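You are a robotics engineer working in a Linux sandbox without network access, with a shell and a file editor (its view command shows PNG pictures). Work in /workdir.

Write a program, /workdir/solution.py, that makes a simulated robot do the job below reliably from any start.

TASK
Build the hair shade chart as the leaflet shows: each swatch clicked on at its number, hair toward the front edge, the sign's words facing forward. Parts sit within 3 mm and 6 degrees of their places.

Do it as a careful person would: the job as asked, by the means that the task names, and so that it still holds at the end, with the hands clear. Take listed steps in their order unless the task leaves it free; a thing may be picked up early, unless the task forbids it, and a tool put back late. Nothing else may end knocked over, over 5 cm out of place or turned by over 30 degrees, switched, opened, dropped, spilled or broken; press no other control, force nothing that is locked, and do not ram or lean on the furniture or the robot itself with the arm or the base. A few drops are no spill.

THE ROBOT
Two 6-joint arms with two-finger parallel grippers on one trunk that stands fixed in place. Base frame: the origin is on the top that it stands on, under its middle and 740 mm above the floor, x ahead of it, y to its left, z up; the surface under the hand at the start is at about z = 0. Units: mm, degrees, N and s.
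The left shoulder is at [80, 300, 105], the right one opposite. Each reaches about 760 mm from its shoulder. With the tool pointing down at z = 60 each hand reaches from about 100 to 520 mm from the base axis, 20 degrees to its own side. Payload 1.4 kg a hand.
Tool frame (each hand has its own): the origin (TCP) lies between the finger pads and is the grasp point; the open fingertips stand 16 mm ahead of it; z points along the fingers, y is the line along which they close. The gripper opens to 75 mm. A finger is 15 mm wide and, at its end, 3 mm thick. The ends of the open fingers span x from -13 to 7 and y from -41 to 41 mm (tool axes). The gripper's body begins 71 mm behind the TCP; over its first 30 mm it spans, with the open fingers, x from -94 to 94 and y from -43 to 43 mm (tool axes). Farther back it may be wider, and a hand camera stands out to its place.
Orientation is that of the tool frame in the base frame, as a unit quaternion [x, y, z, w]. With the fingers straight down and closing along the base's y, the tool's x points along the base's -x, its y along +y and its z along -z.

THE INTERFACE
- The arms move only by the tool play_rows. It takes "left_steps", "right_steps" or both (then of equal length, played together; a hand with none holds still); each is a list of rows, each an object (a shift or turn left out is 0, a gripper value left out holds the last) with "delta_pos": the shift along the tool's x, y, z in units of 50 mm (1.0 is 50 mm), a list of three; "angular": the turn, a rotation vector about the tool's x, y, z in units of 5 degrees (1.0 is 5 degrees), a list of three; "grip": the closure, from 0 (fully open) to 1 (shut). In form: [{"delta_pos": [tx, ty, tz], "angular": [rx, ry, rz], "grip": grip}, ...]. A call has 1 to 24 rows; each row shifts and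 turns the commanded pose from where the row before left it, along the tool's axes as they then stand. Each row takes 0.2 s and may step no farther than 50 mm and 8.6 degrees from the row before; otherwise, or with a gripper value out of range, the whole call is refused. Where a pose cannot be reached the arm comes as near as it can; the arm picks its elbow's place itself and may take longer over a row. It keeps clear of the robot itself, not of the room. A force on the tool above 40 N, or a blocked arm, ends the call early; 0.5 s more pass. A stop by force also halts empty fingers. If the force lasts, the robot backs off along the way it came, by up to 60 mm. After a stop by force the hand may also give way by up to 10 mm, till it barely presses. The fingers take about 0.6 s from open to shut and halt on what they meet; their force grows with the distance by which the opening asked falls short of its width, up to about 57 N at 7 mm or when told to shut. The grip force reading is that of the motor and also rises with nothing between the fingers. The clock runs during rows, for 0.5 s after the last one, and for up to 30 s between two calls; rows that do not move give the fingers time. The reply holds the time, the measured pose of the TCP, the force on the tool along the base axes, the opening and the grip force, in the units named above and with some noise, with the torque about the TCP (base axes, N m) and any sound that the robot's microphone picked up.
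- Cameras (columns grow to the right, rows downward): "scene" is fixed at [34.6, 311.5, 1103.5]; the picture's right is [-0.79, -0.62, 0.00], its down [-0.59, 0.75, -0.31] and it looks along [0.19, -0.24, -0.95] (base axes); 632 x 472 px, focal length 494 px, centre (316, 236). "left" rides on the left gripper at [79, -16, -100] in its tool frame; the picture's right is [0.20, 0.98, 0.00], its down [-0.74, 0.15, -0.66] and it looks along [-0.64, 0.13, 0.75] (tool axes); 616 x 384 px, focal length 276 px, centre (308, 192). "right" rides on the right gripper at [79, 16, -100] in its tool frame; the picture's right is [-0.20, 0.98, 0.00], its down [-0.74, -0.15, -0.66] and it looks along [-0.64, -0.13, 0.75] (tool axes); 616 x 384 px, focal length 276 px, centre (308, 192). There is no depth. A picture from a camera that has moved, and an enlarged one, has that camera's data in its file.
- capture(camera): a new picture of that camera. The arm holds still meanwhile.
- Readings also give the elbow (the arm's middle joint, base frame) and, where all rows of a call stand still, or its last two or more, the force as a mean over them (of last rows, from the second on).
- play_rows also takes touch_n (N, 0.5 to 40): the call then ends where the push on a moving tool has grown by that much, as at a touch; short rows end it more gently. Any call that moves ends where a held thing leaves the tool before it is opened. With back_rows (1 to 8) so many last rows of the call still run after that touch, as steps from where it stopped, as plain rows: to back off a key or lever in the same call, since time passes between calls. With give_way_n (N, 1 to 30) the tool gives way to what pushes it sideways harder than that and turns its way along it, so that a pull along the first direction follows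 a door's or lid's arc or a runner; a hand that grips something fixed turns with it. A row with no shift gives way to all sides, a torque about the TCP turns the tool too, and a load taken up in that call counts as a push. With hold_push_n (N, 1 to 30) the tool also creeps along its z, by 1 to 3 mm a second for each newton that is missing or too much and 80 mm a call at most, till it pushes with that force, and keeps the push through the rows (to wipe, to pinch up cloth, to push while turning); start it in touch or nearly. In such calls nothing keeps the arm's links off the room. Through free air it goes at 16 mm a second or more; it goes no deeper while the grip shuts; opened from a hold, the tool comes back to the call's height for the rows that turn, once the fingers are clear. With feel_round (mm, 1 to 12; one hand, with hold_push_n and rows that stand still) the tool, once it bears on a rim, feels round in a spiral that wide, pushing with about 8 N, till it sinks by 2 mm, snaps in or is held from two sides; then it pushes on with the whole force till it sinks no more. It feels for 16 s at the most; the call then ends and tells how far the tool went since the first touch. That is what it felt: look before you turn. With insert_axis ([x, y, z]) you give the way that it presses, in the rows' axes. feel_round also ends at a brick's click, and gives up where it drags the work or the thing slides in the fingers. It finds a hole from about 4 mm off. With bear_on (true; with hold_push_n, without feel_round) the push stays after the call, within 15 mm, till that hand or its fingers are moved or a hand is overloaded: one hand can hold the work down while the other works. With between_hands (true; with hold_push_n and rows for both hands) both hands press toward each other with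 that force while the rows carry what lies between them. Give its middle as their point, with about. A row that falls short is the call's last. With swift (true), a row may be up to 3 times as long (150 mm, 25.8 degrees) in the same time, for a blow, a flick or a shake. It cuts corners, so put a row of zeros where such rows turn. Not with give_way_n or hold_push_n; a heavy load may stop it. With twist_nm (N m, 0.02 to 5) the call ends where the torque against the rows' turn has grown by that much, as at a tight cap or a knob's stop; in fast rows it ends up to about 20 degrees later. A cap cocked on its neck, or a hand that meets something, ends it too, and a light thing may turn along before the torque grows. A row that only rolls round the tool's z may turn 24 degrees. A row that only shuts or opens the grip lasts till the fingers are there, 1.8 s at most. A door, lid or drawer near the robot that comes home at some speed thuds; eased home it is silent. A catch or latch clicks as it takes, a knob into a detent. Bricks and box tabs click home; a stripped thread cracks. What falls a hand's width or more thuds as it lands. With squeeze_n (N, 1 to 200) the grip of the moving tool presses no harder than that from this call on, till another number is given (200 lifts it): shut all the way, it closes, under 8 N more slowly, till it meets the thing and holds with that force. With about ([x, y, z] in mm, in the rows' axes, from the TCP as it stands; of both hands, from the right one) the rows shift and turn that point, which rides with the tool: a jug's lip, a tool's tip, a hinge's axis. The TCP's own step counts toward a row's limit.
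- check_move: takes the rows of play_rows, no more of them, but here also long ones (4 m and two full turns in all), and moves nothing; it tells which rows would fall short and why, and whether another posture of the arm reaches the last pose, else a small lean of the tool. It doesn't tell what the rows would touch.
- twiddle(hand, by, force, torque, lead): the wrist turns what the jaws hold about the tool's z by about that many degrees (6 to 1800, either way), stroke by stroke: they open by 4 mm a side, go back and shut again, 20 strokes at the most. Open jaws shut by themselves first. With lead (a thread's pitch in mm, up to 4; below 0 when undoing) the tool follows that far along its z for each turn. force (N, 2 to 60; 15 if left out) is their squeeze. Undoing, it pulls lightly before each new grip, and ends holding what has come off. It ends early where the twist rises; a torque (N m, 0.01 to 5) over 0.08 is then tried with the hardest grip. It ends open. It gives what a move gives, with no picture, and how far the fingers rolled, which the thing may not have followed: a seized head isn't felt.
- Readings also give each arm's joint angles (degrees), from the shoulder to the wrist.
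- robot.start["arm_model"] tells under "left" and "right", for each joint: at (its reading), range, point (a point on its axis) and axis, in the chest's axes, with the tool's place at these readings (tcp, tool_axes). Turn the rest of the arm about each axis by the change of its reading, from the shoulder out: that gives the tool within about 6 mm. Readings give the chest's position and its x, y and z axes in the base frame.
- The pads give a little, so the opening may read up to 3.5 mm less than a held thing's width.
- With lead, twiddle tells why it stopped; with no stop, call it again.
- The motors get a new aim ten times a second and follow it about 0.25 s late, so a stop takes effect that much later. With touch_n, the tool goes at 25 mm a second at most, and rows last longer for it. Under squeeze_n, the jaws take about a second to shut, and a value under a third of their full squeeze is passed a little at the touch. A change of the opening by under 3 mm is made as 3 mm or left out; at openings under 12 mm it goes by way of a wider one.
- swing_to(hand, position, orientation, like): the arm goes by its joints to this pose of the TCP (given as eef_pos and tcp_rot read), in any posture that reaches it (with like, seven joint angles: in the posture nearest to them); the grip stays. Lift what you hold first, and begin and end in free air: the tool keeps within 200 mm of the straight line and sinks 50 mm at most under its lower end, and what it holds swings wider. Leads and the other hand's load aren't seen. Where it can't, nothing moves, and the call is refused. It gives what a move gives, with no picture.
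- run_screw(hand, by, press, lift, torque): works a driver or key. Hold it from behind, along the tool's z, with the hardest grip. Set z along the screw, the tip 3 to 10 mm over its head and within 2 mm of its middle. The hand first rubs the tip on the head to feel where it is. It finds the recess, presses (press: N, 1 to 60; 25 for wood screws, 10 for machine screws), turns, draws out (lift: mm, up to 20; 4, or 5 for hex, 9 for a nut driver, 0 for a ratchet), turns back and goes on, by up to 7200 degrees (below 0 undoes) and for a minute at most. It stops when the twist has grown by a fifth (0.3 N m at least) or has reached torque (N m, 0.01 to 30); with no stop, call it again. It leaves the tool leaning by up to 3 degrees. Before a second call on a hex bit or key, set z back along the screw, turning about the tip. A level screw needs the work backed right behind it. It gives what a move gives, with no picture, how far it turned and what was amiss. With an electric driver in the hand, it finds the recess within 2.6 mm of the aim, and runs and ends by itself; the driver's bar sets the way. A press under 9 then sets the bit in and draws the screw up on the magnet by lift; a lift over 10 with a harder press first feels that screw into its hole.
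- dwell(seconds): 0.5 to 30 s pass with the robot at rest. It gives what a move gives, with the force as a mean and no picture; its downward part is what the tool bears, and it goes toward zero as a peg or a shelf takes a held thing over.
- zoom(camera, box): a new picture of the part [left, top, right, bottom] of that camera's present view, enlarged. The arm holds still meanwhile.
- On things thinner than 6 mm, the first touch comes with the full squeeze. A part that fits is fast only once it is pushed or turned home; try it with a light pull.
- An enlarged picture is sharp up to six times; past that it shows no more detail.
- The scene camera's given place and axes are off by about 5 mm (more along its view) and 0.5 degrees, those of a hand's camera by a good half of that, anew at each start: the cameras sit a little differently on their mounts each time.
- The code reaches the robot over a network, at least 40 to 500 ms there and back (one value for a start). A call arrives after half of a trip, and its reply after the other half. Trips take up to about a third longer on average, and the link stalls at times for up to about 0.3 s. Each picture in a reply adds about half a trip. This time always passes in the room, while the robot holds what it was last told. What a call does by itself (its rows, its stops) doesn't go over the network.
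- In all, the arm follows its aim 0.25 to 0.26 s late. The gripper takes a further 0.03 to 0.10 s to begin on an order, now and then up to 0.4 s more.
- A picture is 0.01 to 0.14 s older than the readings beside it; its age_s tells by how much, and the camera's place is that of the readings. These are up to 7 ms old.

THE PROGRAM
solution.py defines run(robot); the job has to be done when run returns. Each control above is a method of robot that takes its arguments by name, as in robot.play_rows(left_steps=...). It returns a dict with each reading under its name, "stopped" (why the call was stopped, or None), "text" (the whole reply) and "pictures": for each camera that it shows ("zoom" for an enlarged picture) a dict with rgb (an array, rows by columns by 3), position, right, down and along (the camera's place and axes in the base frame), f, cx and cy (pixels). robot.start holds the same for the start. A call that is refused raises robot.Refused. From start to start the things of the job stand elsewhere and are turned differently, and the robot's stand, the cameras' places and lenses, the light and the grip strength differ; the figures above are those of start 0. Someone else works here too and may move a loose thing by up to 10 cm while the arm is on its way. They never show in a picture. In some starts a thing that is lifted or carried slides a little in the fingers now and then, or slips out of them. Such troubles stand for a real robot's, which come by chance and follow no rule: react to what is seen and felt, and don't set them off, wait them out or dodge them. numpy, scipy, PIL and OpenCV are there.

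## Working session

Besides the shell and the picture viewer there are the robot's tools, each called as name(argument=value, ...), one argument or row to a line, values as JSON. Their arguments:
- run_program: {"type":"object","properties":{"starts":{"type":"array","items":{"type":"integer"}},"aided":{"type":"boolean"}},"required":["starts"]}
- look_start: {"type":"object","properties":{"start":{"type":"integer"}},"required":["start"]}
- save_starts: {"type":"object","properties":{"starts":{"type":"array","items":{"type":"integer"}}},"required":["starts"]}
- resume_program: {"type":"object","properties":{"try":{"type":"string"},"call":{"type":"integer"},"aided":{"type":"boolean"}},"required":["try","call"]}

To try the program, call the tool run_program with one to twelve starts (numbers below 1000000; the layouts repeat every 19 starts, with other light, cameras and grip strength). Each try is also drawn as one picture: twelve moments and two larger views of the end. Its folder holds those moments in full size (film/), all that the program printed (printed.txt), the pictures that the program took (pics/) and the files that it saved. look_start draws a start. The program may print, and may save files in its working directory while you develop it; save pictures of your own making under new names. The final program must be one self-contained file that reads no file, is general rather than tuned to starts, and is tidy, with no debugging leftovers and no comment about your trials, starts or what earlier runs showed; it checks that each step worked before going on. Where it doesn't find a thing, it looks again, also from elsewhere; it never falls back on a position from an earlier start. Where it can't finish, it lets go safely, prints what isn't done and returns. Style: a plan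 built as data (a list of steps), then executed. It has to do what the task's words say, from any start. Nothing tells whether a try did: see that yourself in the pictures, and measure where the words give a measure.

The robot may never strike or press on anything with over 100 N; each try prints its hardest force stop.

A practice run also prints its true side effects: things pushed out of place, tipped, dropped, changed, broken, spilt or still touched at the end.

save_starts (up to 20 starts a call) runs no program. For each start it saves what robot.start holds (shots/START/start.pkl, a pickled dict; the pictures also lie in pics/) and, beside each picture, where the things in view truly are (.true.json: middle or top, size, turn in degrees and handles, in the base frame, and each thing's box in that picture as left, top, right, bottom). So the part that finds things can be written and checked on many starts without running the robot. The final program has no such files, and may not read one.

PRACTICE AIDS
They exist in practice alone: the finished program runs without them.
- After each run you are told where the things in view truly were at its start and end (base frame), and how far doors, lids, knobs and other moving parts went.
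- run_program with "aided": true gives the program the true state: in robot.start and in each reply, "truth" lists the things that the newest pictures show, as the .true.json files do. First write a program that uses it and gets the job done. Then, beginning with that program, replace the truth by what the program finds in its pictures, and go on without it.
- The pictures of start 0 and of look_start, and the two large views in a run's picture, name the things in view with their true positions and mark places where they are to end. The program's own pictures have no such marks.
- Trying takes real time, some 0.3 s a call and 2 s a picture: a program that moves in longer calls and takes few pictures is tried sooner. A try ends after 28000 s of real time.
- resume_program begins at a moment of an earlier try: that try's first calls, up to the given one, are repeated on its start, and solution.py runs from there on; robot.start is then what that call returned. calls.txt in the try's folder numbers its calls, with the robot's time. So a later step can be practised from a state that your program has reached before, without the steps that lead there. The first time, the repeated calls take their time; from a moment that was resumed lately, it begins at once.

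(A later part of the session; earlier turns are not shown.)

```bash
cd /workdir && ls && wc -l src/*.py && cat mk.sh && ls dev runs | head -150 && nproc && free -g
```

```text
__pycache__
dev
keep
mk.sh
mont.py
pics
runs
shots
solution.py
src
start0
v
  110 src/a_geom.py
   95 src/b_shapes.py
  279 src/c_view.py
  256 src/d_parts.py
  171 src/e_find.py
  301 src/f_arm.py
  167 src/g_plan.py
  234 src/h_eyes.py
  288 src/i_job.py
 1901 total
#!/bin/bash
# dev build: mk.sh tail.py
cd /workdir; cat src/*.py dev/wrap.py dev/$1 > solution.py; python -m py_compile solution.py
dev:
a.py
calib.py
camT.pkl
cams.py
cmd.py
cov.py
cov2.py
cov3.py
downs.py
e1.py
e2.py
e3.py
e4.py
ed.py
ex1.py
ex2.py
ex3.py
ex4.py
ex5.py
exp.py
f1.py
ih.py
j1.py
j2.py
kin.py
labels.pkl
lf.py
lf2.py
lib.py
lv.py
m.py
mc.py
mkprints.py
p1.py
p2.py
p3.py
par.sh
pl.py
po.py
prints.txt
r1.py
reach.py
rep.py
rf.py
sv.py
t1.py
t10.py
t11.py
t12.py
t13.py
t14.py
t2.py
t3.pkl
t3.py
t4.py
t5.py
t6.py
t7.py
t8.py
t9.py
top.py
vu.py
why.py
wrap.py
x1.py
x2.py
x3.py
x4.py
x5.py

runs:
002_start3
003_start4
004_start4
005_start4
005_start8
006_start0
006_start1
006_start12
006_start14
006_start16
006_start17
006_start2
006_start6
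006_start7
006_start9
007_start3
007_start4
008_start3
008_start4
009_start3
010_start2
010_start3
010_start7
010_start9
012_start19
012_start20
012_start21
012_start22
012_start23
012_start24
012_start25
012_start26
012_start27
012_start28
016_start110011
016_start20
016_start23
016_start33
016_start330033
016_start36
016_start37
016_start48
016_start550055
016_start6006
016_start69
016_start8008
017_start32
017_start39
017_start40
017_start44
017_start47
018_start47
019_start47
020_start76
020_start80
020_start81
020_start84
020_start86
020_start87
021_start110011
021_start16
021_start2
021_start20
021_start27
021_start330033
021_start47
021_start550055
021_start69
021_start80
021_start86
021_start87
2
               total        used        free      shared  buff/cache   available
Mem:               3           0           3           0           0           3
Swap:              0           0           0
```

```bash
cd /workdir && cat src/a_geom.py src/b_shapes.py src/c_view.py
```

```text
import base64
import collections
import copy
import itertools
import zlib

import cv2
import numpy as np
from scipy.optimize import least_squares, linprog
from scipy.spatial.transform import Rotation

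# ---------------------------------------------------------------- rigid motions (mm, degrees)


def rotv(v):
    """Rotation matrix of a rotation vector in radians."""
    v = np.asarray(v, float)
    a = np.sqrt(v @ v)
    if a < 1e-12:
        return np.eye(3)
    x, y, z = v / a
    K = np.array([[0, -z, y], [z, 0, -x], [-y, x, 0]])
    return np.eye(3) + np.sin(a) * K + (1 - np.cos(a)) * K @ K


def logr(R):
    return Rotation.from_matrix(R[:3, :3]).as_rotvec()


def Rx(deg):
    return rotv([np.radians(deg), 0, 0])


def Ry(deg):
    return rotv([0, np.radians(deg), 0])


def Rz(deg):
    return rotv([0, 0, np.radians(deg)])


def pose(R=None, p=(0, 0, 0)):
    T = np.eye(4)
    if R is not None:
        T[:3, :3] = R
    T[:3, 3] = p
    return T


def shift(x=0.0, y=0.0, z=0.0):
    return pose(None, (x, y, z))


def inv(T):
    return np.linalg.inv(T)


def app(T, P):
    """Points moved by a pose, or by each of a stack of poses."""
    return np.asarray(P, float) @ np.swapaxes(T[..., :3, :3], -1, -2) + (T[:3, 3] if T.ndim == 2 else T[..., None, :3, 3])


def norm(v):
    return np.linalg.norm(v, axis=-1)


def unit(v):
    return v / np.maximum(np.linalg.norm(v, axis=-1, keepdims=True), 1e-9)


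def wrap(deg):
    return (deg + 180) % 360 - 180


def yaw_of(T):
    return np.degrees(np.arctan2(T[1, 0] - T[0, 1], T[0, 0] + T[1, 1]))


def tilt_of(T):
    return np.degrees(np.arccos(np.clip(T[2, 2], -1, 1)))


def gap(A, B):
    """Distance and angle between two poses."""
    return norm(A[:3, 3] - B[:3, 3]), np.degrees(norm(logr(inv(A) @ B)))


def from_twist(x):
    """Pose of six numbers: a shift and a rotation vector in degrees."""
    return pose(rotv(np.radians(x[3:])), x[:3])


def to_twist(T):
    return np.r_[T[:3, 3], np.degrees(logr(T))]


def between(A, B, s):
    return pose(A[:3, :3] @ rotv(s * logr(inv(A) @ B)), A[:3, 3] + s * (B[:3, 3] - A[:3, 3]))


def turned_about(point, R):
    return pose(R, point - R @ point)


def grid(*axes):
    return np.stack(np.meshgrid(*axes, indexing="ij"), -1).reshape(-1, len(axes)).astype(float)


DOWN = np.diag([-1.0, 1.0, -1.0])


# ---------------------------------------------------------------- shapes of the parts
# A part's frame has x toward the chart's back, y to its left and z up from its underside.


class Shape:
    """Boxes (x0, x1, y0, y1, z0, z1) and level circles (x, y, z, r), with points on their edges.

    Lines are (points, the way they face). Soft boxes hide and obstruct like the others but have no edges to look for.
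    A tube runs along x through oval sections (x, half width, half height, z). It is less exact than the rest:
    an edge's direction is longer than 1 by the millimetres that the edge may be off.
    """

    def __init__(self, boxes, circles=(), soft=(), lines=(), tube=(), step=3.0, bevel=0.6):
        self.boxes = np.array(list(boxes) + list(soft), float).reshape(-1, 3, 2)
        self.lo, self.hi = self.boxes[:, :, 0].min(0), self.boxes[:, :, 1].max(0)
        self.corners = grid(*np.c_[self.lo, self.hi])
        eye, rows = np.eye(3), []
        for box in self.boxes[:len(boxes)]:
            for a, i, j in itertools.product(range(3), range(2), range(2)):
                b, c = (a + 1) % 3, (a + 2) % 3
                lo, hi = box[a, 0] + 1.2, box[a, 1] - 1.2
                count = max(1, round(min((hi - lo) / step, 9 * np.sqrt(abs(hi - lo)) / step)))
                for s in lo + (hi - lo) * (np.arange(count) + 0.5) / count:
                    point = s * eye[a] + box[b, i] * eye[b] + box[c, j] * eye[c]
                    n1, n2 = (2 * i - 1) * eye[b], (2 * j - 1) * eye[c]
                    full = [self.holds(point + 0.2 * d, len(boxes)) for d in (n1 - n2, n2 - n1, n1 + n2)]
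                    if not any(full):
                        rows.append(np.r_[point - bevel * (n1 + n2), eye[a], n1, n2, bevel])
                    elif full[2] and full[0] != full[1]:
                        rows.append(np.r_[point, eye[a], -n1 if full[0] else n1, -n2 if full[1] else n2, 0])
        for x, y, z, r in circles:
            for a in np.linspace(0, 2 * np.pi, max(12, round(6 * r / step)), endpoint=False):
                c, s = np.cos(a), np.sin(a)
                rows.append(np.r_[x + r * c, y + r * s, z, -s, c, 0, eye[2], eye[2], 0])
        for points, facing in lines:
            points = np.array(points, float)
            way = np.r_[0, np.cumsum(norm(np.diff(points, axis=0)))]
            for s in np.arange(step / 2, way[-1], step):
                a, b = (np.array([np.interp(s + d, way, axis) for axis in points.T]) for d in (-0.3, 0.3))
                rows.append(np.r_[(a + b) / 2, unit(b - a), facing, facing, 0])
        self.skin = np.zeros((0, 1, 9))
        if tube:
            stations, *sizes = np.transpose(tube)
            x, a = np.meshgrid(np.arange(stations[0], stations[-1], 1.6 * step), np.radians(np.arange(0, 360, 6)), indexing="ij")
            wide, high, z = (np.interp(x, stations, size) for size in sizes)
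            P = np.stack([x, wide * np.cos(a), z + high * np.sin(a)], -1)
            along, across = np.gradient(P, axis=(0, 1))
            self.skin = np.concatenate([P, 2.4 * unit(along), np.cross(along, across)], -1)
            rows += [np.r_[stations[0] - 1, y, z[0, 0] + high[0, 0] / 2, 2.4 * eye[1], eye[2], -eye[0], 0] for y in np.arange(-4, 4.1, 1)]
        self.edges = np.array(rows).reshape(-1, 13)

    def holds(self, point, count):
        boxes = self.boxes[:count]
        return bool(((point > boxes[:, :, 0]) & (point < boxes[:, :, 1])).all(1).any())

    def outline(self, eye):
        """The edges that face an eye, in the shape's frame: points, directions, and points just clear of them."""
        P, D, N1, N2, r = np.split(self.edges, [3, 6, 9, 12], axis=1)
        ray = unit(eye - P)
        f1, f2 = (ray * N1).sum(1), (ray * N2).sum(1)
        mid, side = unit(N1 + N2), unit(np.cross(ray, D))
        side *= np.sign((side * mid).sum(1))[:, None]
        crease = np.minimum(f1, f2) > 0
        P = P + r * np.where(crease[:, None], mid, side)
        seen = np.where(crease, np.minimum(f1, f2) > 0.08, np.maximum(f1, f2) > 0)
        slant = ((eye - self.skin[..., :3]) * self.skin[..., 6:]).sum(-1)
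        rim = self.skin[slant * np.roll(slant, 1, 1) < 0]
        rim[:, 6:] = rim[:, :3] + 18 * unit(eye - rim[:, :3])
        return np.hsplit(np.vstack([np.c_[P, D, P + 0.9 * mid][seen], rim]), 3)

    def hides(self, eye, P, grow=0.0):
        """Which points lie behind or within the shape, seen from an eye."""
        d = eye - P
        d = 1 / np.where(np.abs(d) < 1e-9, 1e-9, d)[:, None]
        a = (self.boxes[:, :, 0] - grow - P[:, None]) * d
        b = (self.boxes[:, :, 1] + grow - P[:, None]) * d
        near, far = np.minimum(a, b).max(2), np.maximum(a, b).min(2)
        return ((near < far) & (far > 0) & (near < 1)).any(1)

    def distance(self, P):
        """Signed distance of points to the shape."""
        d = np.maximum(self.boxes[:, :, 0] - P[:, None], P[:, None] - self.boxes[:, :, 1])
        return (norm(np.maximum(d, 0)) + np.minimum(d.max(2), 0)).min(1)


def block(x, y, dx, dy, z0, z1):
    return (x - dx / 2, x + dx / 2, y - dy / 2, y + dy / 2, z0, z1)


def frame_of(x, y, dx, dy, wall, z0, z1):
    """The four walls of a rectangular rim."""
    return ([block(x + s * (dx - wall) / 2, y, wall, dy, z0, z1) for s in (-1, 1)]
            + [block(x, y + s * (dy - wall) / 2, dx - 2 * wall, wall, z0, z1) for s in (-1, 1)])


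# ---------------------------------------------------------------- pictures and edge fitting


def tones(rgb):
    """Lightness and two colour differences, on a log scale."""
    return np.log(rgb + 0.08) @ np.float32([[1 / 3, 1, 0], [1 / 3, -1, -1], [1 / 3, 0, 1]])


class View:
    """One picture with its camera's pose T and a mask of what the robot itself covers."""

    BINS = 8

    def __init__(self, pic):
        self.rgb = np.ascontiguousarray(pic["rgb"], np.uint8)
        self.f, self.c = float(pic["f"]), np.array([pic["cx"], pic["cy"]], float) - 0.5
        U, _, V = np.linalg.svd(np.c_[pic["right"], pic["down"], pic["along"]])
        self.T = pose(U @ V, pic["position"])
        self.size = np.array(self.rgb.shape[1::-1])
        self.covered = np.zeros(self.rgb.shape[:2], np.uint8)
        self.soft = cv2.GaussianBlur(self.rgb.astype(np.float32), (0, 0), 0.7)
        bright = self.soft[::4, ::4].reshape(-1, 3)
        bright = bright[(bright.min(1) > 0.8 * bright.max(1)) & (bright.min(1) > 60) & (bright.max(1) < 250)]
        cast = np.median(bright / bright.mean(1, keepdims=True), 0) if len(bright) else np.ones(3)
        self.white = (cast * np.clip(np.percentile(self.soft[::4, ::4].min(2), 97), 180, 245)).astype(np.float32)
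        self._edge_maps, self._likeness = None, {}

    def around(self, P, border=40):
        """The part of this view that shows some points."""
        uv = self.project(P)
        u0, v0 = np.clip(uv.min(0) - border, 0, self.size - 20).astype(int)
        u1, v1 = np.clip(uv.max(0) + border, (u0 + 20, v0 + 20), self.size).astype(int)
        part = copy.copy(self)
        part.rgb, part.soft, part.covered = (a[v0:v1, u0:u1].copy() for a in (self.rgb, self.soft, self.covered))
        part.c, part.size = self.c - (u0, v0), np.array([u1 - u0, v1 - v0])
        part._edge_maps, part._likeness = None, {}
        return part

    def without(self, parts, grow=0):
        """This view with some (shape, pose) pairs masked."""
        rest = copy.copy(self)
        rest.covered = self.covered.copy()
        for shape, T in parts:
            for box in shape.boxes:
                rest.cover(app(T, grid(*box)), grow)
        return rest

    def project(self, P):
        Q = app(inv(self.T), P)
        return Q[..., :2] / np.maximum(Q[..., 2:], 5) * self.f + self.c

    def onto(self, uv, z):
        """Where pixels meet the level plane at height z."""
        uv = (np.asarray(uv, float) - self.c) / self.f
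        d = np.concatenate([uv, np.ones_like(uv[..., :1])], -1) @ self.T[:3, :3].T
        return self.T[:3, 3] + d * (z - self.T[2, 3]) / d[..., 2:]

    def shows(self, uv, border=3):
        inside = ((uv > border) & (uv < self.size - 1 - border)).all(-1)
        ij = np.clip(np.rint(uv), 0, self.size - 1).astype(int)
        return inside & (self.covered[ij[..., 1], ij[..., 0]] == 0)

    def cover(self, P, grow=3):
        """Masks the convex hull of some points."""
        if app(inv(self.T), P)[:, 2].max() > 0:
            hull = cv2.convexHull(np.clip(self.project(P), -2e4, 2e4).astype(np.int32))
            cv2.fillConvexPoly(self.covered, hull, 1)
            cv2.polylines(self.covered, [hull], True, 1, max(1, int(2 * grow)))

    def colours(self, uv, image=None):
        image = self.soft if image is None else image
        flat = np.clip(uv, -1e4, 1e4).astype(np.float32).reshape(-1, 2)
        count = len(flat)
        flat = np.resize(flat, (count // 1000 + 1, 1000, 2))
        out = cv2.remap(image, flat, None, cv2.INTER_LINEAR, borderMode=cv2.BORDER_REPLICATE)
        return out.reshape((-1,) + image.shape[2:])[:count].reshape(uv.shape[:-1] + image.shape[2:])

    def likeness(self, colour, scale):
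        """How much each pixel looks like a colour, from 0 to 255. The scale is in pixels a millimetre.

        The colour of a small thing counts for less where it fills a wide area.
        """
        if colour not in self._likeness:
            like = self.inkiness(scale) if colour == INK else cv2.GaussianBlur(self.tint(colour), (0, 0), 1.2 * scale)
            if colour not in (INK, GOLD, WHITE, SLATE, GREEN):
                like *= np.minimum(1, 1.15 - cv2.blur(like, (int(70 * scale) + 1,) * 2))
            self._likeness[colour] = np.uint8(255 * like)
        return self._likeness[colour]

    def inkiness(self, scale):
        """How much fine dark print on a light ground there is round each pixel."""
        grey = (self.soft / self.white).max(2)
        stroke, patch = (cv2.getStructuringElement(cv2.MORPH_ELLIPSE, (2 * int(r * scale) + 3,) * 2) for r in (1.8, 5.5))
        paper = cv2.morphologyEx(grey, cv2.MORPH_CLOSE, stroke)
        broad = cv2.morphologyEx(paper, cv2.MORPH_OPEN, patch) > 0.6
        return np.minimum(1, 12 * cv2.GaussianBlur(np.maximum(paper - grey - 0.03, 0) * broad, (0, 0), 2.5 * scale))

    def tint(self, colour):
        """How near each pixel is to a colour. Gold mirrors its surroundings, so only its hue counts."""
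        if "tones" not in self._likeness:
            self._likeness["tones"] = tones(self.soft / self.white)
        seen = self._likeness["tones"]
        if colour == GOLD:
            red, yellow = seen[..., 1], -seen[..., 2]
            return np.clip((yellow - 0.05 - 1.3 * np.abs(red - 0.25 * yellow + 0.03)) / 0.13, 0, 1)
        light, a, b = tones(np.float32(colour))
        strength, hue = np.hypot(a, b), np.degrees(np.arctan2(b, a))
        spread = (0.3 + 0.15 * min(strength, 1), 0.06 + 0.36 * strength, 0.05 + 0.15 * strength)
        miss = (seen - np.float32([light, a, b])) @ np.float32(Rx(hue) / spread)
        return 1 / (1 + np.einsum("ijk,ijk->ij", miss, miss) / 6) ** 3

    def faces(self, T, points, normal):
        """How well (0 to 1) some points on a face of a part can be seen."""
        slant = unit(app(inv(T), self.T[:3, 3]) - points.mean(0)) @ normal
        return np.clip(4 * slant - 0.4, 0, 1) * self.shows(self.project(app(T, points))).mean()

    def reads(self, T, points, normal, darkness):
        """How well a face shows a print."""
        uv, weight = self.project(app(T, points)), self.faces(T, points, normal)
        seen = self.shows(uv)
        if weight < 0.2:
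            return 0.0
        grey, darkness = self.colours(uv[seen]).mean(1), darkness[seen]
        return weight * (unit(grey.mean() - grey) @ unit(darkness - darkness.mean()) - 0.3)

    def contrast(self, T, points, normal, aside):
        """How well some points of a face stand out from those on both sides of them."""
        mid, left, right = (np.log(self.colours(self.project(app(T, points + s * np.array(aside)))) + 15) for s in (0, 1, -1))
        step = np.median(np.minimum(norm(mid - left), norm(mid - right)) - 0.5 * norm(left - right))
        return self.faces(T, points, normal) * (np.clip(step / 0.5, 0, 1) - 0.3)

    def edge_maps(self):
        """For each direction, every pixel's distance to the nearest edge of that direction, in quarter pixels."""
        if self._edge_maps is None:
            image = 12 * np.sqrt(cv2.GaussianBlur(self.soft, (0, 0), 0.9) + 12)
            gx, gy = cv2.Sobel(image, cv2.CV_32F, 1, 0), cv2.Sobel(image, cv2.CV_32F, 0, 1)
            best = (gx ** 2 + gy ** 2).argmax(2)[..., None]
            gx, gy = (np.take_along_axis(g, best, 2)[..., 0] for g in (gx, gy))
            thin = cv2.Canny((8 * gx).astype(np.int16), (8 * gy).astype(np.int16), 90, 170, L2gradient=True) > 0
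            angle = np.arctan2(gy, gx) / np.pi * self.BINS
            half = self.BINS / 2
            blank = (np.uint8(~(thin & (np.abs((angle - k + half) % self.BINS - half) < 1.1))) for k in range(self.BINS))
            self._edge_maps = np.stack([cv2.convertScaleAbs(cv2.distanceTransform(b, cv2.DIST_L2, 3), alpha=4) for b in blank])
        return self._edge_maps

    def edge_gaps(self, uv, normal):
        """How far each pixel is from an edge that runs across its normal."""
        bins = np.rint(np.arctan2(normal[..., 1], normal[..., 0]) / np.pi * self.BINS).astype(int) % self.BINS
        ij = np.clip(np.rint(uv), 0, self.size - 1).astype(int)
        return self.edge_maps()[bins, ij[..., 1], ij[..., 0]] / 4

    def outline(self, parts, blockers=()):
        """Edge points and directions of (shape, pose) pairs that nothing hides."""
        eye, found = self.T[:3, 3], []
        for shape, T in parts:
            P, D, Q = shape.outline(app(inv(T), eye))
            found.append(np.c_[app(T, P), D @ T[:3, :3].T, app(T, Q)])
        E = np.vstack(found)
        E = E[(np.abs(self.project(E[:, :3]) - self.size / 2) < self.size / 2 + 60).all(1)]
        for group, grow in ((parts, 0.0), (blockers, 1.5)):
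            for shape, T in group:
                E = E[~shape.hides(app(inv(T), eye), app(inv(T), E[:, 6:]), grow)]
        return E[:, :3], E[:, 3:6]

    def normals(self, P, D):
        uv = self.project(P)
        along = unit(self.project(P + 0.1 * D) - uv)
        return uv, along[..., ::-1] * [-1, 1]

    def crossings(self, uv, normal, reach):
        """Offsets and strengths (0 to 1) of the edges met along each point's normal."""
        steps = np.arange(-reach - 2, reach + 3.0)
        along = normal[:, ::-1] * [1, -1]
        at = (uv[:, None, None] + steps[:, None, None] * normal[:, None, None]
              + np.array([-1.5, 0, 1.5])[:, None] * along[:, None, None])
        profile = self.colours(at).mean(2)
        slope = norm(profile[:, 2:] - profile[:, :-2])
        a, b, c = slope[:, :-2], slope[:, 1:-1], slope[:, 2:]
        peak = (b > a) & (b >= c)
        offset = steps[2:-2] + np.where(peak, 0.5 * (a - c) / np.minimum(a - 2 * b + c, -1e-6), 0)
        level = b ** 2 / (profile[:, 2:-2].mean(2) + 12)
        return offset, peak * (level > 0.25) * level / (level + 1.5)


class Fit:
    """How far some parts must be moved (a world motion) to lie on the edges of the pictures."""

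    def __init__(self, move, twist, score, count, cov):
        self.move, self.twist, self.score, self.count, self.cov = move, twist, score, count, cov


def refine(views, outlines, frame, sigma, twist, widths=(4.0, 2.5, 1.5, 1.0, 0.8)):
    """Draws outlines onto edges. The twist is taken in the frame and held near zero by sigma."""
    prior, back = np.diag(1 / np.maximum(sigma, 1e-3) ** 2), inv(frame)
    twist, H, hits, count = np.array(twist, float), prior, 0.0, 0
    for width in widths:
        move, rows = frame @ from_twist(twist) @ back, []
        centre = app(move, frame[:3, 3])
        for view, (P, D) in zip(views, outlines):
            P = app(move, P)
            uv, normal = view.normals(P, D @ move[:3, :3].T)
            ok = view.shows(uv)
            if ok.sum() < 4:
                continue
            P, uv, normal = P[ok], uv[ok], normal[ok]
            Q = app(inv(view.T), P)
            pull = np.c_[normal, -(normal * Q[:, :2]).sum(1) / Q[:, 2]] * view.f / Q[:, 2:] @ view.T[:3, :3].T
            J = np.c_[pull @ frame[:3, :3], np.radians(np.cross(P - centre, pull) @ frame[:3, :3])]
            rows.append((J, np.maximum(width, (norm(D[ok]) - 1) * view.f / Q[:, 2]), *view.crossings(uv, normal, int(2.5 * width + 2))))
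        if not rows:
            return Fit(np.eye(4), np.zeros(6), 0.0, 0, np.linalg.inv(prior))
        J, slack, offset, strength = (np.concatenate(column) for column in zip(*rows))
        step, index = np.zeros(6), np.arange(len(J))
        for _ in range(4):
            miss = offset - (J @ step)[:, None]
            weight = strength * np.exp(-0.5 * (miss / slack[:, None]) ** 2)
            pick = weight.argmax(1)
            w = weight[index, pick] / (1.5 * slack) ** 2
            H = J.T @ (J * w[:, None]) + prior
            step = np.linalg.solve(H, J.T @ (w * offset[index, pick]) - prior @ twist)
        twist += step
        hits, count = weight[index, pick].sum(), len(J)
    return Fit(frame @ from_twist(twist) @ back, twist, hits / max(count, 1), count, np.linalg.inv(H))


def fit(views, parts, frame, sigma, blockers=(), tries=1500, keep=6):
    """Searches the motions that sigma allows for the one that best lays the parts on the edges."""
    sigma, back = np.array(sigma, float), inv(frame)
    outlines = [view.outline(parts, blockers) for view in views]
    rng = np.random.default_rng(0)
    probes = []
    for view, (P, D) in zip(views, outlines):
        uv, normal = view.normals(P, D)
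        some = rng.permutation(np.flatnonzero(view.shows(uv)))[:160]
        probes.append((view, app(back, P[some]), normal[some]))

    def rate(twists, width):
        turns = Rotation.from_rotvec(twists[:, 3:], degrees=True).as_matrix()
        total = np.zeros(len(twists))
        for view, P, normal in probes:
            uv = view.project(app(frame, P @ turns.transpose(0, 2, 1) + twists[:, None, :3]))
            total += np.where(view.shows(uv), np.maximum(0, 1 - view.edge_gaps(uv, normal) / width), 0.2).sum(1)
        return total

    seeds = [np.zeros(6)]
    if tries:
        twists = rng.normal(size=(tries, 6)) * sigma
        twists = twists[np.argsort(-rate(twists, 10))[:3 * keep]]
        for spread, width in ((0.4, 8), (0.25, 6), (0.15, 4)):
            brood = twists[:, None] + spread * sigma * rng.normal(size=(len(twists), 30, 6))
            brood[:, 0] = twists
            marks = rate(brood.reshape(-1, 6), width).reshape(len(twists), -1)
            twists = brood[np.arange(len(twists)), marks.argmax(1)][np.argsort(-marks.max(1))]
        seeds += list(twists[:keep])
    fits = [refine(views, outlines, frame, sigma, seed) for seed in seeds]
    most = max(f.count for f in fits)
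    best = max(fits, key=lambda f: (f.score * f.count + 0.25 * (most - f.count)) / max(most, 1)
               - 0.002 * ((f.twist / np.maximum(sigma, 1e-3)) ** 2).sum())
    moved = [(shape, best.move @ T) for shape, T in parts]
    outlines = [(app(inv(best.move), P), D @ best.move[:3, :3])
                for P, D in (view.outline(moved, blockers) for view in views)]
    return refine(views, outlines, frame, sigma, best.twist, (2.0, 1.2, 0.8, 0.8))


def stitch(whole, tiles, scale):
    """Joins enlarged pictures of one camera into a single large one, in the tones of the whole picture."""
    height, width = (int(n * scale) for n in whole["rgb"].shape[:2])
    coarse = cv2.resize(np.asarray(whole["rgb"], np.uint8), (width, height), interpolation=cv2.INTER_CUBIC)
    out = dict(whole, rgb=coarse.copy(), f=whole["f"] * scale, cx=whole["cx"] * scale, cy=whole["cy"] * scale)
    for pic in tiles:
        k = out["f"] / pic["f"]
        M = np.array([[k, 0, out["cx"] - 0.5 - k * (pic["cx"] - 3.5)], [0, k, out["cy"] - 0.5 - k * (pic["cy"] - 3.5)]])
        rgb = np.asarray(pic["rgb"], np.uint8)[3:-3, 3:-3]
        same = cv2.warpAffine(coarse, M, rgb.shape[1::-1], flags=cv2.WARP_INVERSE_MAP, borderMode=cv2.BORDER_REPLICATE)
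        wanted, found = (cv2.blur(cv2.blur(np.float32(image), (81, 81)), (81, 81)) + 1 for image in (same, rgb))
        cv2.warpAffine(np.uint8(np.clip(rgb * wanted / found, 0, 255)), M, (width, height), out["rgb"], borderMode=cv2.BORDER_TRANSPARENT)
    return out
```

```bash
cd /workdir && cut -c1-260 src/d_parts.py
```

```text
# ---------------------------------------------------------------- the things of the job


def ink(text):
    """Unpacks the darkness (0 to 3) of a print, row by row."""
    return np.frombuffer(zlib.decompress(base64.b64decode(text)), np.uint8).astype(float)


NUMBER_INK = ink(
    "eNrNWO2S4yAMQ+b93/kC/pIN+XE7t712ZrdJXMBYlmwyxo8+APja7yAyJZ7L+sCu55T40SQDcsQz4JnJLaMaxtWwroohHRlvI/A2Ajqf+/hsam9t"
    "ecX7mNvLbeAN6vUOxTbhJXDjsx9CioCyHZ5ArZDM3BPBsbEF4+EIgqNg//ZNjt7fdgdGmQ1rGloDPtX2b7pb+8eia2x45tSNVXfZS91gBSGA+jgi"
    "LygRODu9EppJWRlR0J1LMuoJQ9m5ZzsRLHmwL5AZMAtT2u3FgFytGjKr9JmQi56Oz3V6tW4idfY+wikgviDfw6i/hdZzOBGFg4kURsW2BE5DtAZQ"
    "6tvfya9tmM3gI+QwrGVtZmWw4bP9MSc1yZLn4HB/edw7oxCMoupjeYXgCsD6n4ZxUKuP0AFuoDVsPYyQPoNZFIKcOw2kolHmiGo0FUZKnxu8FK2p"
    "e40q0if4GqguhEYjPVOo6vycmexc7rhklNInxAJOhqCHqCFrUfKGqpeHHb1HcdlGUlCsm0AYBgGFusHkX+faf2RdLZZ5syVjynmjGhM6HzJUy5JV"
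    "BLkVsqgOC5A55exeUEoGG6aQeFEFaoUsa5b4CG9Q0l3zyh+Gi55Jlxp1TelPat9FB0ujJ1uYIojc4oaSyZHtg/pmEAZlRAHnQolCHLNciK5skfFi"
    "MOmjIsXShzJtlb4K1KebCYaGLlCEGnzu4SAio1yLiQRdACom4A6baGCPIr7ElfWspEM5oBGeRQxuz03j0DrDEIpQCU5Yko/ZKIVsj1vR+H3pE0ka"
    "gQ9LsUWkdMGZMzX4xRBfVsFLx9GQtkAldUY3iFwMNpXXGYzea6OvoVkSvaiUbkmx0hNHrGZrY5QUbYrzOzgBtEh9/5BuobU+mk7KGeG21uVLGUXl"
    "R7hKJFR8LGotYXv9cfZ2lWntwFSGtDXOQ5z5PAW9f1R1pREi49DgqkDZo57B/gdQnfLaZI1OjZnU+0xUUhTwzG0Gc5Px47JU8TPmZP9SWkN600Cd"
    "yLBXDaeBT7e0OPBisBxUpdbjVklea86p3wHyBIGfU+oP+4sNdg==").reshape(12, -1)
SIGN_INK = ink(
    "eNq1UwGOwzAIw+b/f74Yk1u6rGt3uqFKSRNsDIGIUwMRl8bV6RUC4PAZdoI5Dc4Dgi8CM3EgHuGvibmKxE6s6zpcuHiDeOAY76Toeifm55XYpCCQ"
    "iof+C/2vYrB4Yu6CBQpXEJkMPIseJVbu9bH0Z8KMVSZ6ndfhDAVi1RZGYFet4FWz9h2K/TozmB6XpuqMCjQWvXz5pNx2YnRz0I4lONpdx1rD9F3Q"
    "kbw9K7K/Ay9gASLObHWuhBKkEVRSmY9+qINynluh1yID/bxOhTYrFrGHZzmtgcou7dHwJNlxvAKPURG+m6L6ASsm4GznDQ79etWpedf1I8OdMfmL"
    "8YvEX6nEPqE3EBsD8A8yfjvqB21vA0w=")

# The leaflet's chart, back row first: the strip's place, its rail's colour and, from the left, each shade's
# number, dot colour and hair colour. Colours are shares of white.
CHART = {
    "natural": (64, (.60, .47, .43), [
        ("1.0", (.24, .23, .24), (.10, .09, .09)), ("4.0", (.39, .30, .27), (.19, .13, .10)),
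        ("7.0", (.88, .73, .51), (.61, .46, .30)), ("10.0", (1.0, .98, .92), (.82, .77, .66))]),
    "warm": (-20, (1.0, .66, .43), [
        ("5.6", (.76, .29, .28), (.37, .08, .07)), ("6.4", (.98, .52, .32), (.70, .30, .16)),
        ("8.3", (1.0, .85, .41), (.70, .49, .19)), ("9.5", (1.0, .78, .85), (.80, .48, .56))]),
    "fashion": (-104, (.58, .43, .80), [
        ("V2", (.48, .31, .79), (.21, .10, .38)), ("B1", (.30, .40, .91), (.16, .24, .58)),
        ("T3", (.31, .78, .80), (.11, .44, .45)), ("S1", (.82, .84, .88), (.42, .43, .46))]),
}
COLUMNS = (78, 26, -26, -78)
WHITE, INK, GOLD, GREEN, WOOD = (.95, .95, .95), "ink", "gold", (.34, .45, .37), (.80, .70, .52)
SLATE, SOOT, PURPLE = (.40, .40, .41), (.30, .27, .27), (.22, .14, .38)
UP, BELOW, FRONT = (0, 0, 1), (0, 0, -1), (-1, 0, 0)
BASE_TOP, PLATE, PEG_X, SOCKET_X, SOCKET_Y, SLOT_FOOT = 16, 4.2, 13, 127.8, 100, 16
UNSEEN = -0.3
PINS = [(row[0] - 4, y) for row in CHART.values() for y in (-109, 109)]


def facing(points, normal):
    return np.c_[points, np.tile(normal, (len(points), 1))]


def coat(box, inset=2.5, step=9):
    """Points with their normals on all faces of a box."""
    box, faces = np.reshape(box, (3, 2)), []
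    spans = [np.linspace(lo + inset, hi - inset, max(2, round((hi - lo) / step))) for lo, hi in box]
    for a, side in itertools.product(range(3), range(2)):
        faces.append(facing(grid(*spans[:a], [box[a, side]], *spans[a + 1:]), (2 * side - 1) * np.eye(3)[a]))
    return np.vstack(faces)


class Entry:
    """One stage of fitting a part: it is aimed at the first pose on the base, coming from some way in front of it,
    and is then led through the others.

    The probes are points of the part. They are aimed within some millimetres in x and y, and the part has gone in
    if they end less than `under` above their final height. If not, the stage is tried again with the next nudge,
    which is given along the fingers' faces and across them.
    """

    RING = np.array([(0, 0), (0, 0), (1, 0), (-1, 0), (0, 1), (0, -1), (2, 0), (-2, 0)])
    LINE = np.outer([0, 0, 1, -1, 0.5, -0.5, 2, -2, 1.5, -1.5, 3, -3, 4, -4], (0, 1))

    def __init__(self, poses, probes, within, under, nudges, in_front=0):
        self.poses, self.probes, self.within, self.under = np.array(poses), probes, within, under
        self.nudges, self.in_front = nudges, in_front


class Thing:
    """Something on the table, with its pose T once it has been found.

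    paint: (colour, points with normals). stances: the ways it can lie, of which the first `usual` are likely.
    proof, proof_seated: the score of a sighting that leaves no doubt, anywhere and in its seat.
    evidence: how far its last sighting went beyond the proof. glimpse: its pose and score at the scene camera's last check.
    mirages: where, and from where, it seemed to be but was not. blunders: the moves with it that went wrong.
    rests: the ways it may be set down. pinches: (point, closing axis, width, cost). seat: its place on the base.
    skews: the angles by which the fingers may lean off its faces, which come square as they shut.
    """

    stances = rests = [np.eye(3)]
    pinches, skews, seat, middle, clicks, small = (), [0], None, np.zeros(3), False, False
    swivel, usual, proof, proof_seated, grip_step, rest_fee = 180, 1, 1.1, 0.95, 7.5, 1

    def __init__(self, name):
        self.name, self.blunders, self.mirages = name, [], []
        self.clicked = self.stuck = False
        self.glimpse = np.eye(4), np.inf
        self.lose()

    def lose(self):
        self.T, self.evidence, self.clues, self.seated = None, UNSEEN, [], False

    def dismiss(self):
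        """Gives up its pose as a false one."""
        note("  DISMISS", self.name, self.T[:3, 3])  #D
        self.mirages += [(app(T, self.middle), view.T[:3, 3]) for view, T in self.clues[:1]]
        self.lose()

    def core(self):
        """Points spread through its main parts."""
        return app(self.T, np.vstack([grid(*np.linspace(*box.T, 7)[1::2].T) for box in self.shape.boxes[:2]]))

    def share_within(self, other):
        """How much of it lies within another thing."""
        return (other.shape.distance(app(inv(other.T), self.core())) < 0).mean()

    def marks(self, view, T):
        """How well the fine detail agrees with a pose: above 0 for, below 0 against."""
        return 0.0

    def twins(self):
        """The motions that leave its outer form as it is."""
        return [np.eye(4)]

    def seen_at(self, sighting):
        """Takes a new pose, turned the way that the fine detail in the last few views speaks for."""
        T, self.evidence = sighting.T, sighting.evidence
        clues = [(sighting.view, T)] + self.clues[:3]
        twin = max(self.twins(), key=lambda twin: sum(0.6 ** age * self.marks(v, P @ twin) for age, (v, P) in enumerate(clues)))
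        self.T, self.clues = T @ twin, [(v, P @ twin) for v, P in clues]


class Base(Thing):
    swivel = 40
    shape = Shape([block(0, 0, 296, 260, 0, 14), block(0, 0, 292, 256, 14, BASE_TOP)]
                  + [wall for s in (-1, 1) for wall in frame_of(SOCKET_X, s * SOCKET_Y, 26.6, 26.6, 3.9, BASE_TOP, 28)],
                  [(x, y, z, r) for x, y in PINS for z, r in ((29, 2.6), (27.3, 4), (BASE_TOP, 4))],
                  [block(x, y, 6, 6, BASE_TOP, 28.8) for x, y in PINS], bevel=0.2)
    paint = [(SLATE, facing(grid(np.linspace(-141, 141, 8), np.linspace(-123, 123, 8), [BASE_TOP]), UP))]


class Tray(Thing):
    swivel, proof = 40, 0.95
    shape = Shape([block(0, 0, 320, 270, 0, 6)], lines=[(grid([-154, 154], [-129, 129], [6])[[0, 1, 3, 2, 0]], UP)])
    paint = [(colour, facing(np.r_[grid([-x, x], np.linspace(-y, y, 7), [6]), grid(np.linspace(-x, x, 9), [-y, y], [6])], UP))
             for colour, x, y in ((GREEN, 148, 123), (WOOD, 157, 132))]


class Leaflet(Thing):
    """Its frame lies in the leaning sheet, at the middle of the lower edge."""

    swivel, stances, proof = 10, [Ry(-60)], 0.85
    shape = Shape([(0, 302.4, -210.5, 210.5, -1, 0)], soft=[(0, 300, -205, 205, -3, -1)], bevel=0.1,
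                  lines=[(grid([x], [-201, 201], [0]), UP) for x in (7.7, 95.3, 183, 270.6)]
                  + [(grid([x, 270], [y], [0]), UP) for x, y in ((8, 201.5), (8, 100.7), (95, 0), (95, -100.7), (8, -201.5))])
    paint = [(SOOT, facing(np.r_[grid([25, 45, 65], [10, 40, -110, -140], [0]), grid([205, 225], [140, 160], [0])], UP)),
             (SLATE, facing(grid([125, 205], [50, -50, -151], [0]), UP)),
             (WHITE, facing(np.r_[grid([15, 45, 70], [-192, -70, -35, 80, 105]), grid([286], [-30, -80, -130, -190])] @ np.eye(2, 3), UP))]


class Strip(Thing):
    shape = Shape([block(0, 0, 80, 240, 0, PLATE), (24.2, 40, -120, 120, PLATE, 20)]
                  + [block(PEG_X, y, 10, 10, PLATE, 11.2) for y in COLUMNS],
                  [(-4, y, PLATE, 4.5) for y in (-109, 109)] + [(-19, y, PLATE + 0.1, 9) for y in COLUMNS], bevel=0.75)
    pinches = [((32.1, y, 12.5), 0, 15.8, abs(y) / 150) for y in (0, -52, 52)] + [((PEG_X, y, 12.5), 1, 10, 5) for y in (-26, 26)]
    middle, skews = np.array([14, 0, 6]), [0, -7, 7, -14, 14]

    def __init__(self, row):
        super().__init__(row + " strip")
        x, rail, shades = CHART[row]
        self.seat = shift(x, 0, BASE_TOP)
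        self.entries = [Entry([shift(z=z) @ self.seat for z in (16.5, -5)], grid([-4], [-109, 109], [0]), 1, 5, 1.6 * Entry.RING)]
        self.paint = ([(rail, facing(grid([29, 36], [-113, -52, 0, 52, 113], [20]), UP)),
                       (WHITE, facing(grid([-34, -10], [-97, -52, 0, 52, 97], [PLATE]), UP))]
                      + [(dot, facing(grid([-23, -15], [y - 4, y + 4], [PLATE]), UP)) for y, (_, dot, _) in zip(COLUMNS, shades)])


class Swatch(Thing):
    clicks, small, proof, proof_seated = True, True, 1.5, 1.35
    stances = [np.eye(3), Rx(90), Rx(-90), Rx(180), Ry(90)]
    rests = [np.eye(3), Ry(90)]
    shape = Shape([block(0, 0, 19, 22, 0, 17)], soft=[(-40, -16, -11, 11, 0, 11), (-16, -9, -8, 8, 0, 11), (-48, -40, -7, 7, 0, 5)],
                  lines=[(grid([-5.2, 5.2], [-5.2, 5.2], [0])[[0, 1, 3, 2, 0]], BELOW)],
                  tube=[(-50, 4.9, 2.6, 3), (-46, 7, 3.7, 3.3), (-40, 9.4, 4.5, 3.9), (-34, 11.1, 5, 4.8), (-28, 11.6, 5.4, 5.5),
                        (-20, 10.8, 5.6, 5.9), (-15, 9.3, 5.1, 6.3), (-10, 6.9, 4.4, 6.8)], step=1.5, bevel=0.7)
    pinches = [((-1, 0, 9.5), 1, 22, 0), ((-4, 0, 9.5), 1, 22, 0.02), ((0, 0, 8.5), 2, 17, 0), ((-28, 0, 6.5), 1, 22, 3)]
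    middle = np.array([-12, 0, 8])

    def __init__(self, row, column):
        x, _, shades = CHART[row]
        number, _, hair = shades[column]
        super().__init__("swatch " + number)
        self.seat = shift(x + PEG_X, COLUMNS[column], BASE_TOP + PLATE)
        self.entries = [Entry([shift(z=z) @ self.seat for z in (10.5, -7)], np.zeros((1, 3)), 0.8, 2.5, 1.4 * Entry.RING, 4)]
        self.number = NUMBER_INK[4 * list(CHART).index(row) + column]
        self.paint = [(hair, coat((-44, -15, -7, 7, 2, 9))), (INK, facing(grid([0], [-3, 0, 3], [17]), UP)),
                      (WHITE, coat(self.shape.boxes[0], 2))]

    def marks(self, view, T):
        label, underside = grid(np.linspace(6, -6, 17), np.linspace(9, -9, 25), [17]), grid(*[np.linspace(-7.5, 7.5, 5)] * 2, [0])
        return view.reads(T, label, UP, self.number) + 0.6 * view.reads(T, underside, BELOW, 1.0 * (np.abs(underside).max(1) < 5))


class Post(Thing):
    """Its slot opens toward its own -y. It goes in leaning: one corner dips into the socket and is drawn to its walls."""

    stances, usual, proof, proof_seated, small = [np.eye(3), Ry(90), Ry(20)], 2, 1.5, 0.9, True
    rests = [np.eye(3)] + [Ry(90) @ Rz(turn) for turn in (0, 90, 180, 270)]
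    shape = Shape([block(0, 0, 18, 18, 0, 70)], step=1.5, bevel=0.7)
    paint = [(GOLD, coat(shape.boxes[0]))]
    pinches = [((0, 0, z), axis, 18, (54 - z) / 150) for z in (54, 40, 16) for axis in (0, 1)]
    middle = np.array([0, 0, 35])

    def __init__(self, name, side):
        super().__init__(name)
        socket, facing_in = shift(SOCKET_X, side * SOCKET_Y, BASE_TOP), pose(Rz(90 - 90 * side))
        self.seat = socket @ facing_in
        way = [socket @ shift(-out, side * out, z) @ turned_about((-9, 9 * side, 0), Ry(-lean) @ Rx(-side * lean)) @ facing_in
               for out, z, lean in ((-3, 15, 6), (-3, 8, 6), (5, 6, 6), (5, 3, 5), (3, 1, 1), (0, -5, 0))]
        self.entries = [Entry(way, np.zeros((1, 3)), 1.3, 4, 1.6 * Entry.RING)]

    def twins(self):
        return [turned_about(self.middle, Rx(flip) @ Rz(turn)) for flip in (0, 180) for turn in (0, 90, 180, 270)]

    def marks(self, view, T):
        side = view.contrast(T, grid([0], [-9], np.linspace(22, 64, 8)), (0, -1, 0), (5.8, 0, 0))
        foot = view.contrast(T, grid([0], [-9], [4, 7, 10]), (0, -1, 0), (5.8, 0, 0))
        end = view.contrast(T, grid([-1, 1], [-7, -5], [70]), UP, (5.8, 0, 0))
        return 0.5 * side + 0.5 * end - 0.5 * max(foot, 0)


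class Sign(Thing):
    """It goes in one corner at a time, the right one first."""

    grip_step, rest_fee = 3.75, 5
    seat = shift(SOCKET_X, 0, BASE_TOP + SLOT_FOOT)
    stances = [np.eye(3), Ry(90), Ry(-90)]
    shape = Shape([block(0, 0, 4, 192, 0, 62)], lines=[([(-2, -95, 9), (-2, 95, 9)], FRONT)], bevel=0.3)
    paint = [(PURPLE, facing(grid([-2], [-90, -50, -25, 0, 25, 50, 90], [5]), FRONT)),
             (INK, facing(grid([-2], np.linspace(-75, 75, 11), [33]), FRONT)),
             (WHITE, np.vstack([facing(grid([2 * s], np.linspace(-90, 90, 7), [18, 57]), (s, 0, 0)) for s in (-1, 1)]))]
    pinches = [((0, y, 52), 0, 4, abs(y) / 150) for y in range(-70, 71, 10)]
    middle = np.array([0, 0, 31])

    def __init__(self, name):
        super().__init__(name)
        right, left = corners = grid([0], [-96, 96], [0])
        way = [self.seat @ shift(0, y, z) @ turned_about(right, Rx(roll))
               for y, z, roll in ((2, 57.5, 5), (2, 45, 5), (-2, 44, 4), (-2, 41, 1), (0, 30, 0), (0, -4, 0))]
        self.entries = [Entry(way[:2], [right], (0.5, 1.2), 50, 0.9 * Entry.LINE),
                        Entry(way[2:4], [left], (0.5, 1.2), 50, 0.9 * Entry.LINE),
                        Entry(way[4:], corners, 2, 4, 1.5 * Entry.RING)]

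    def marks(self, view, T):
        return view.reads(T, grid([-2], np.linspace(52, 18, 18), np.linspace(88, -88, 89))[:, [0, 2, 1]], FRONT, SIGN_INK)
```

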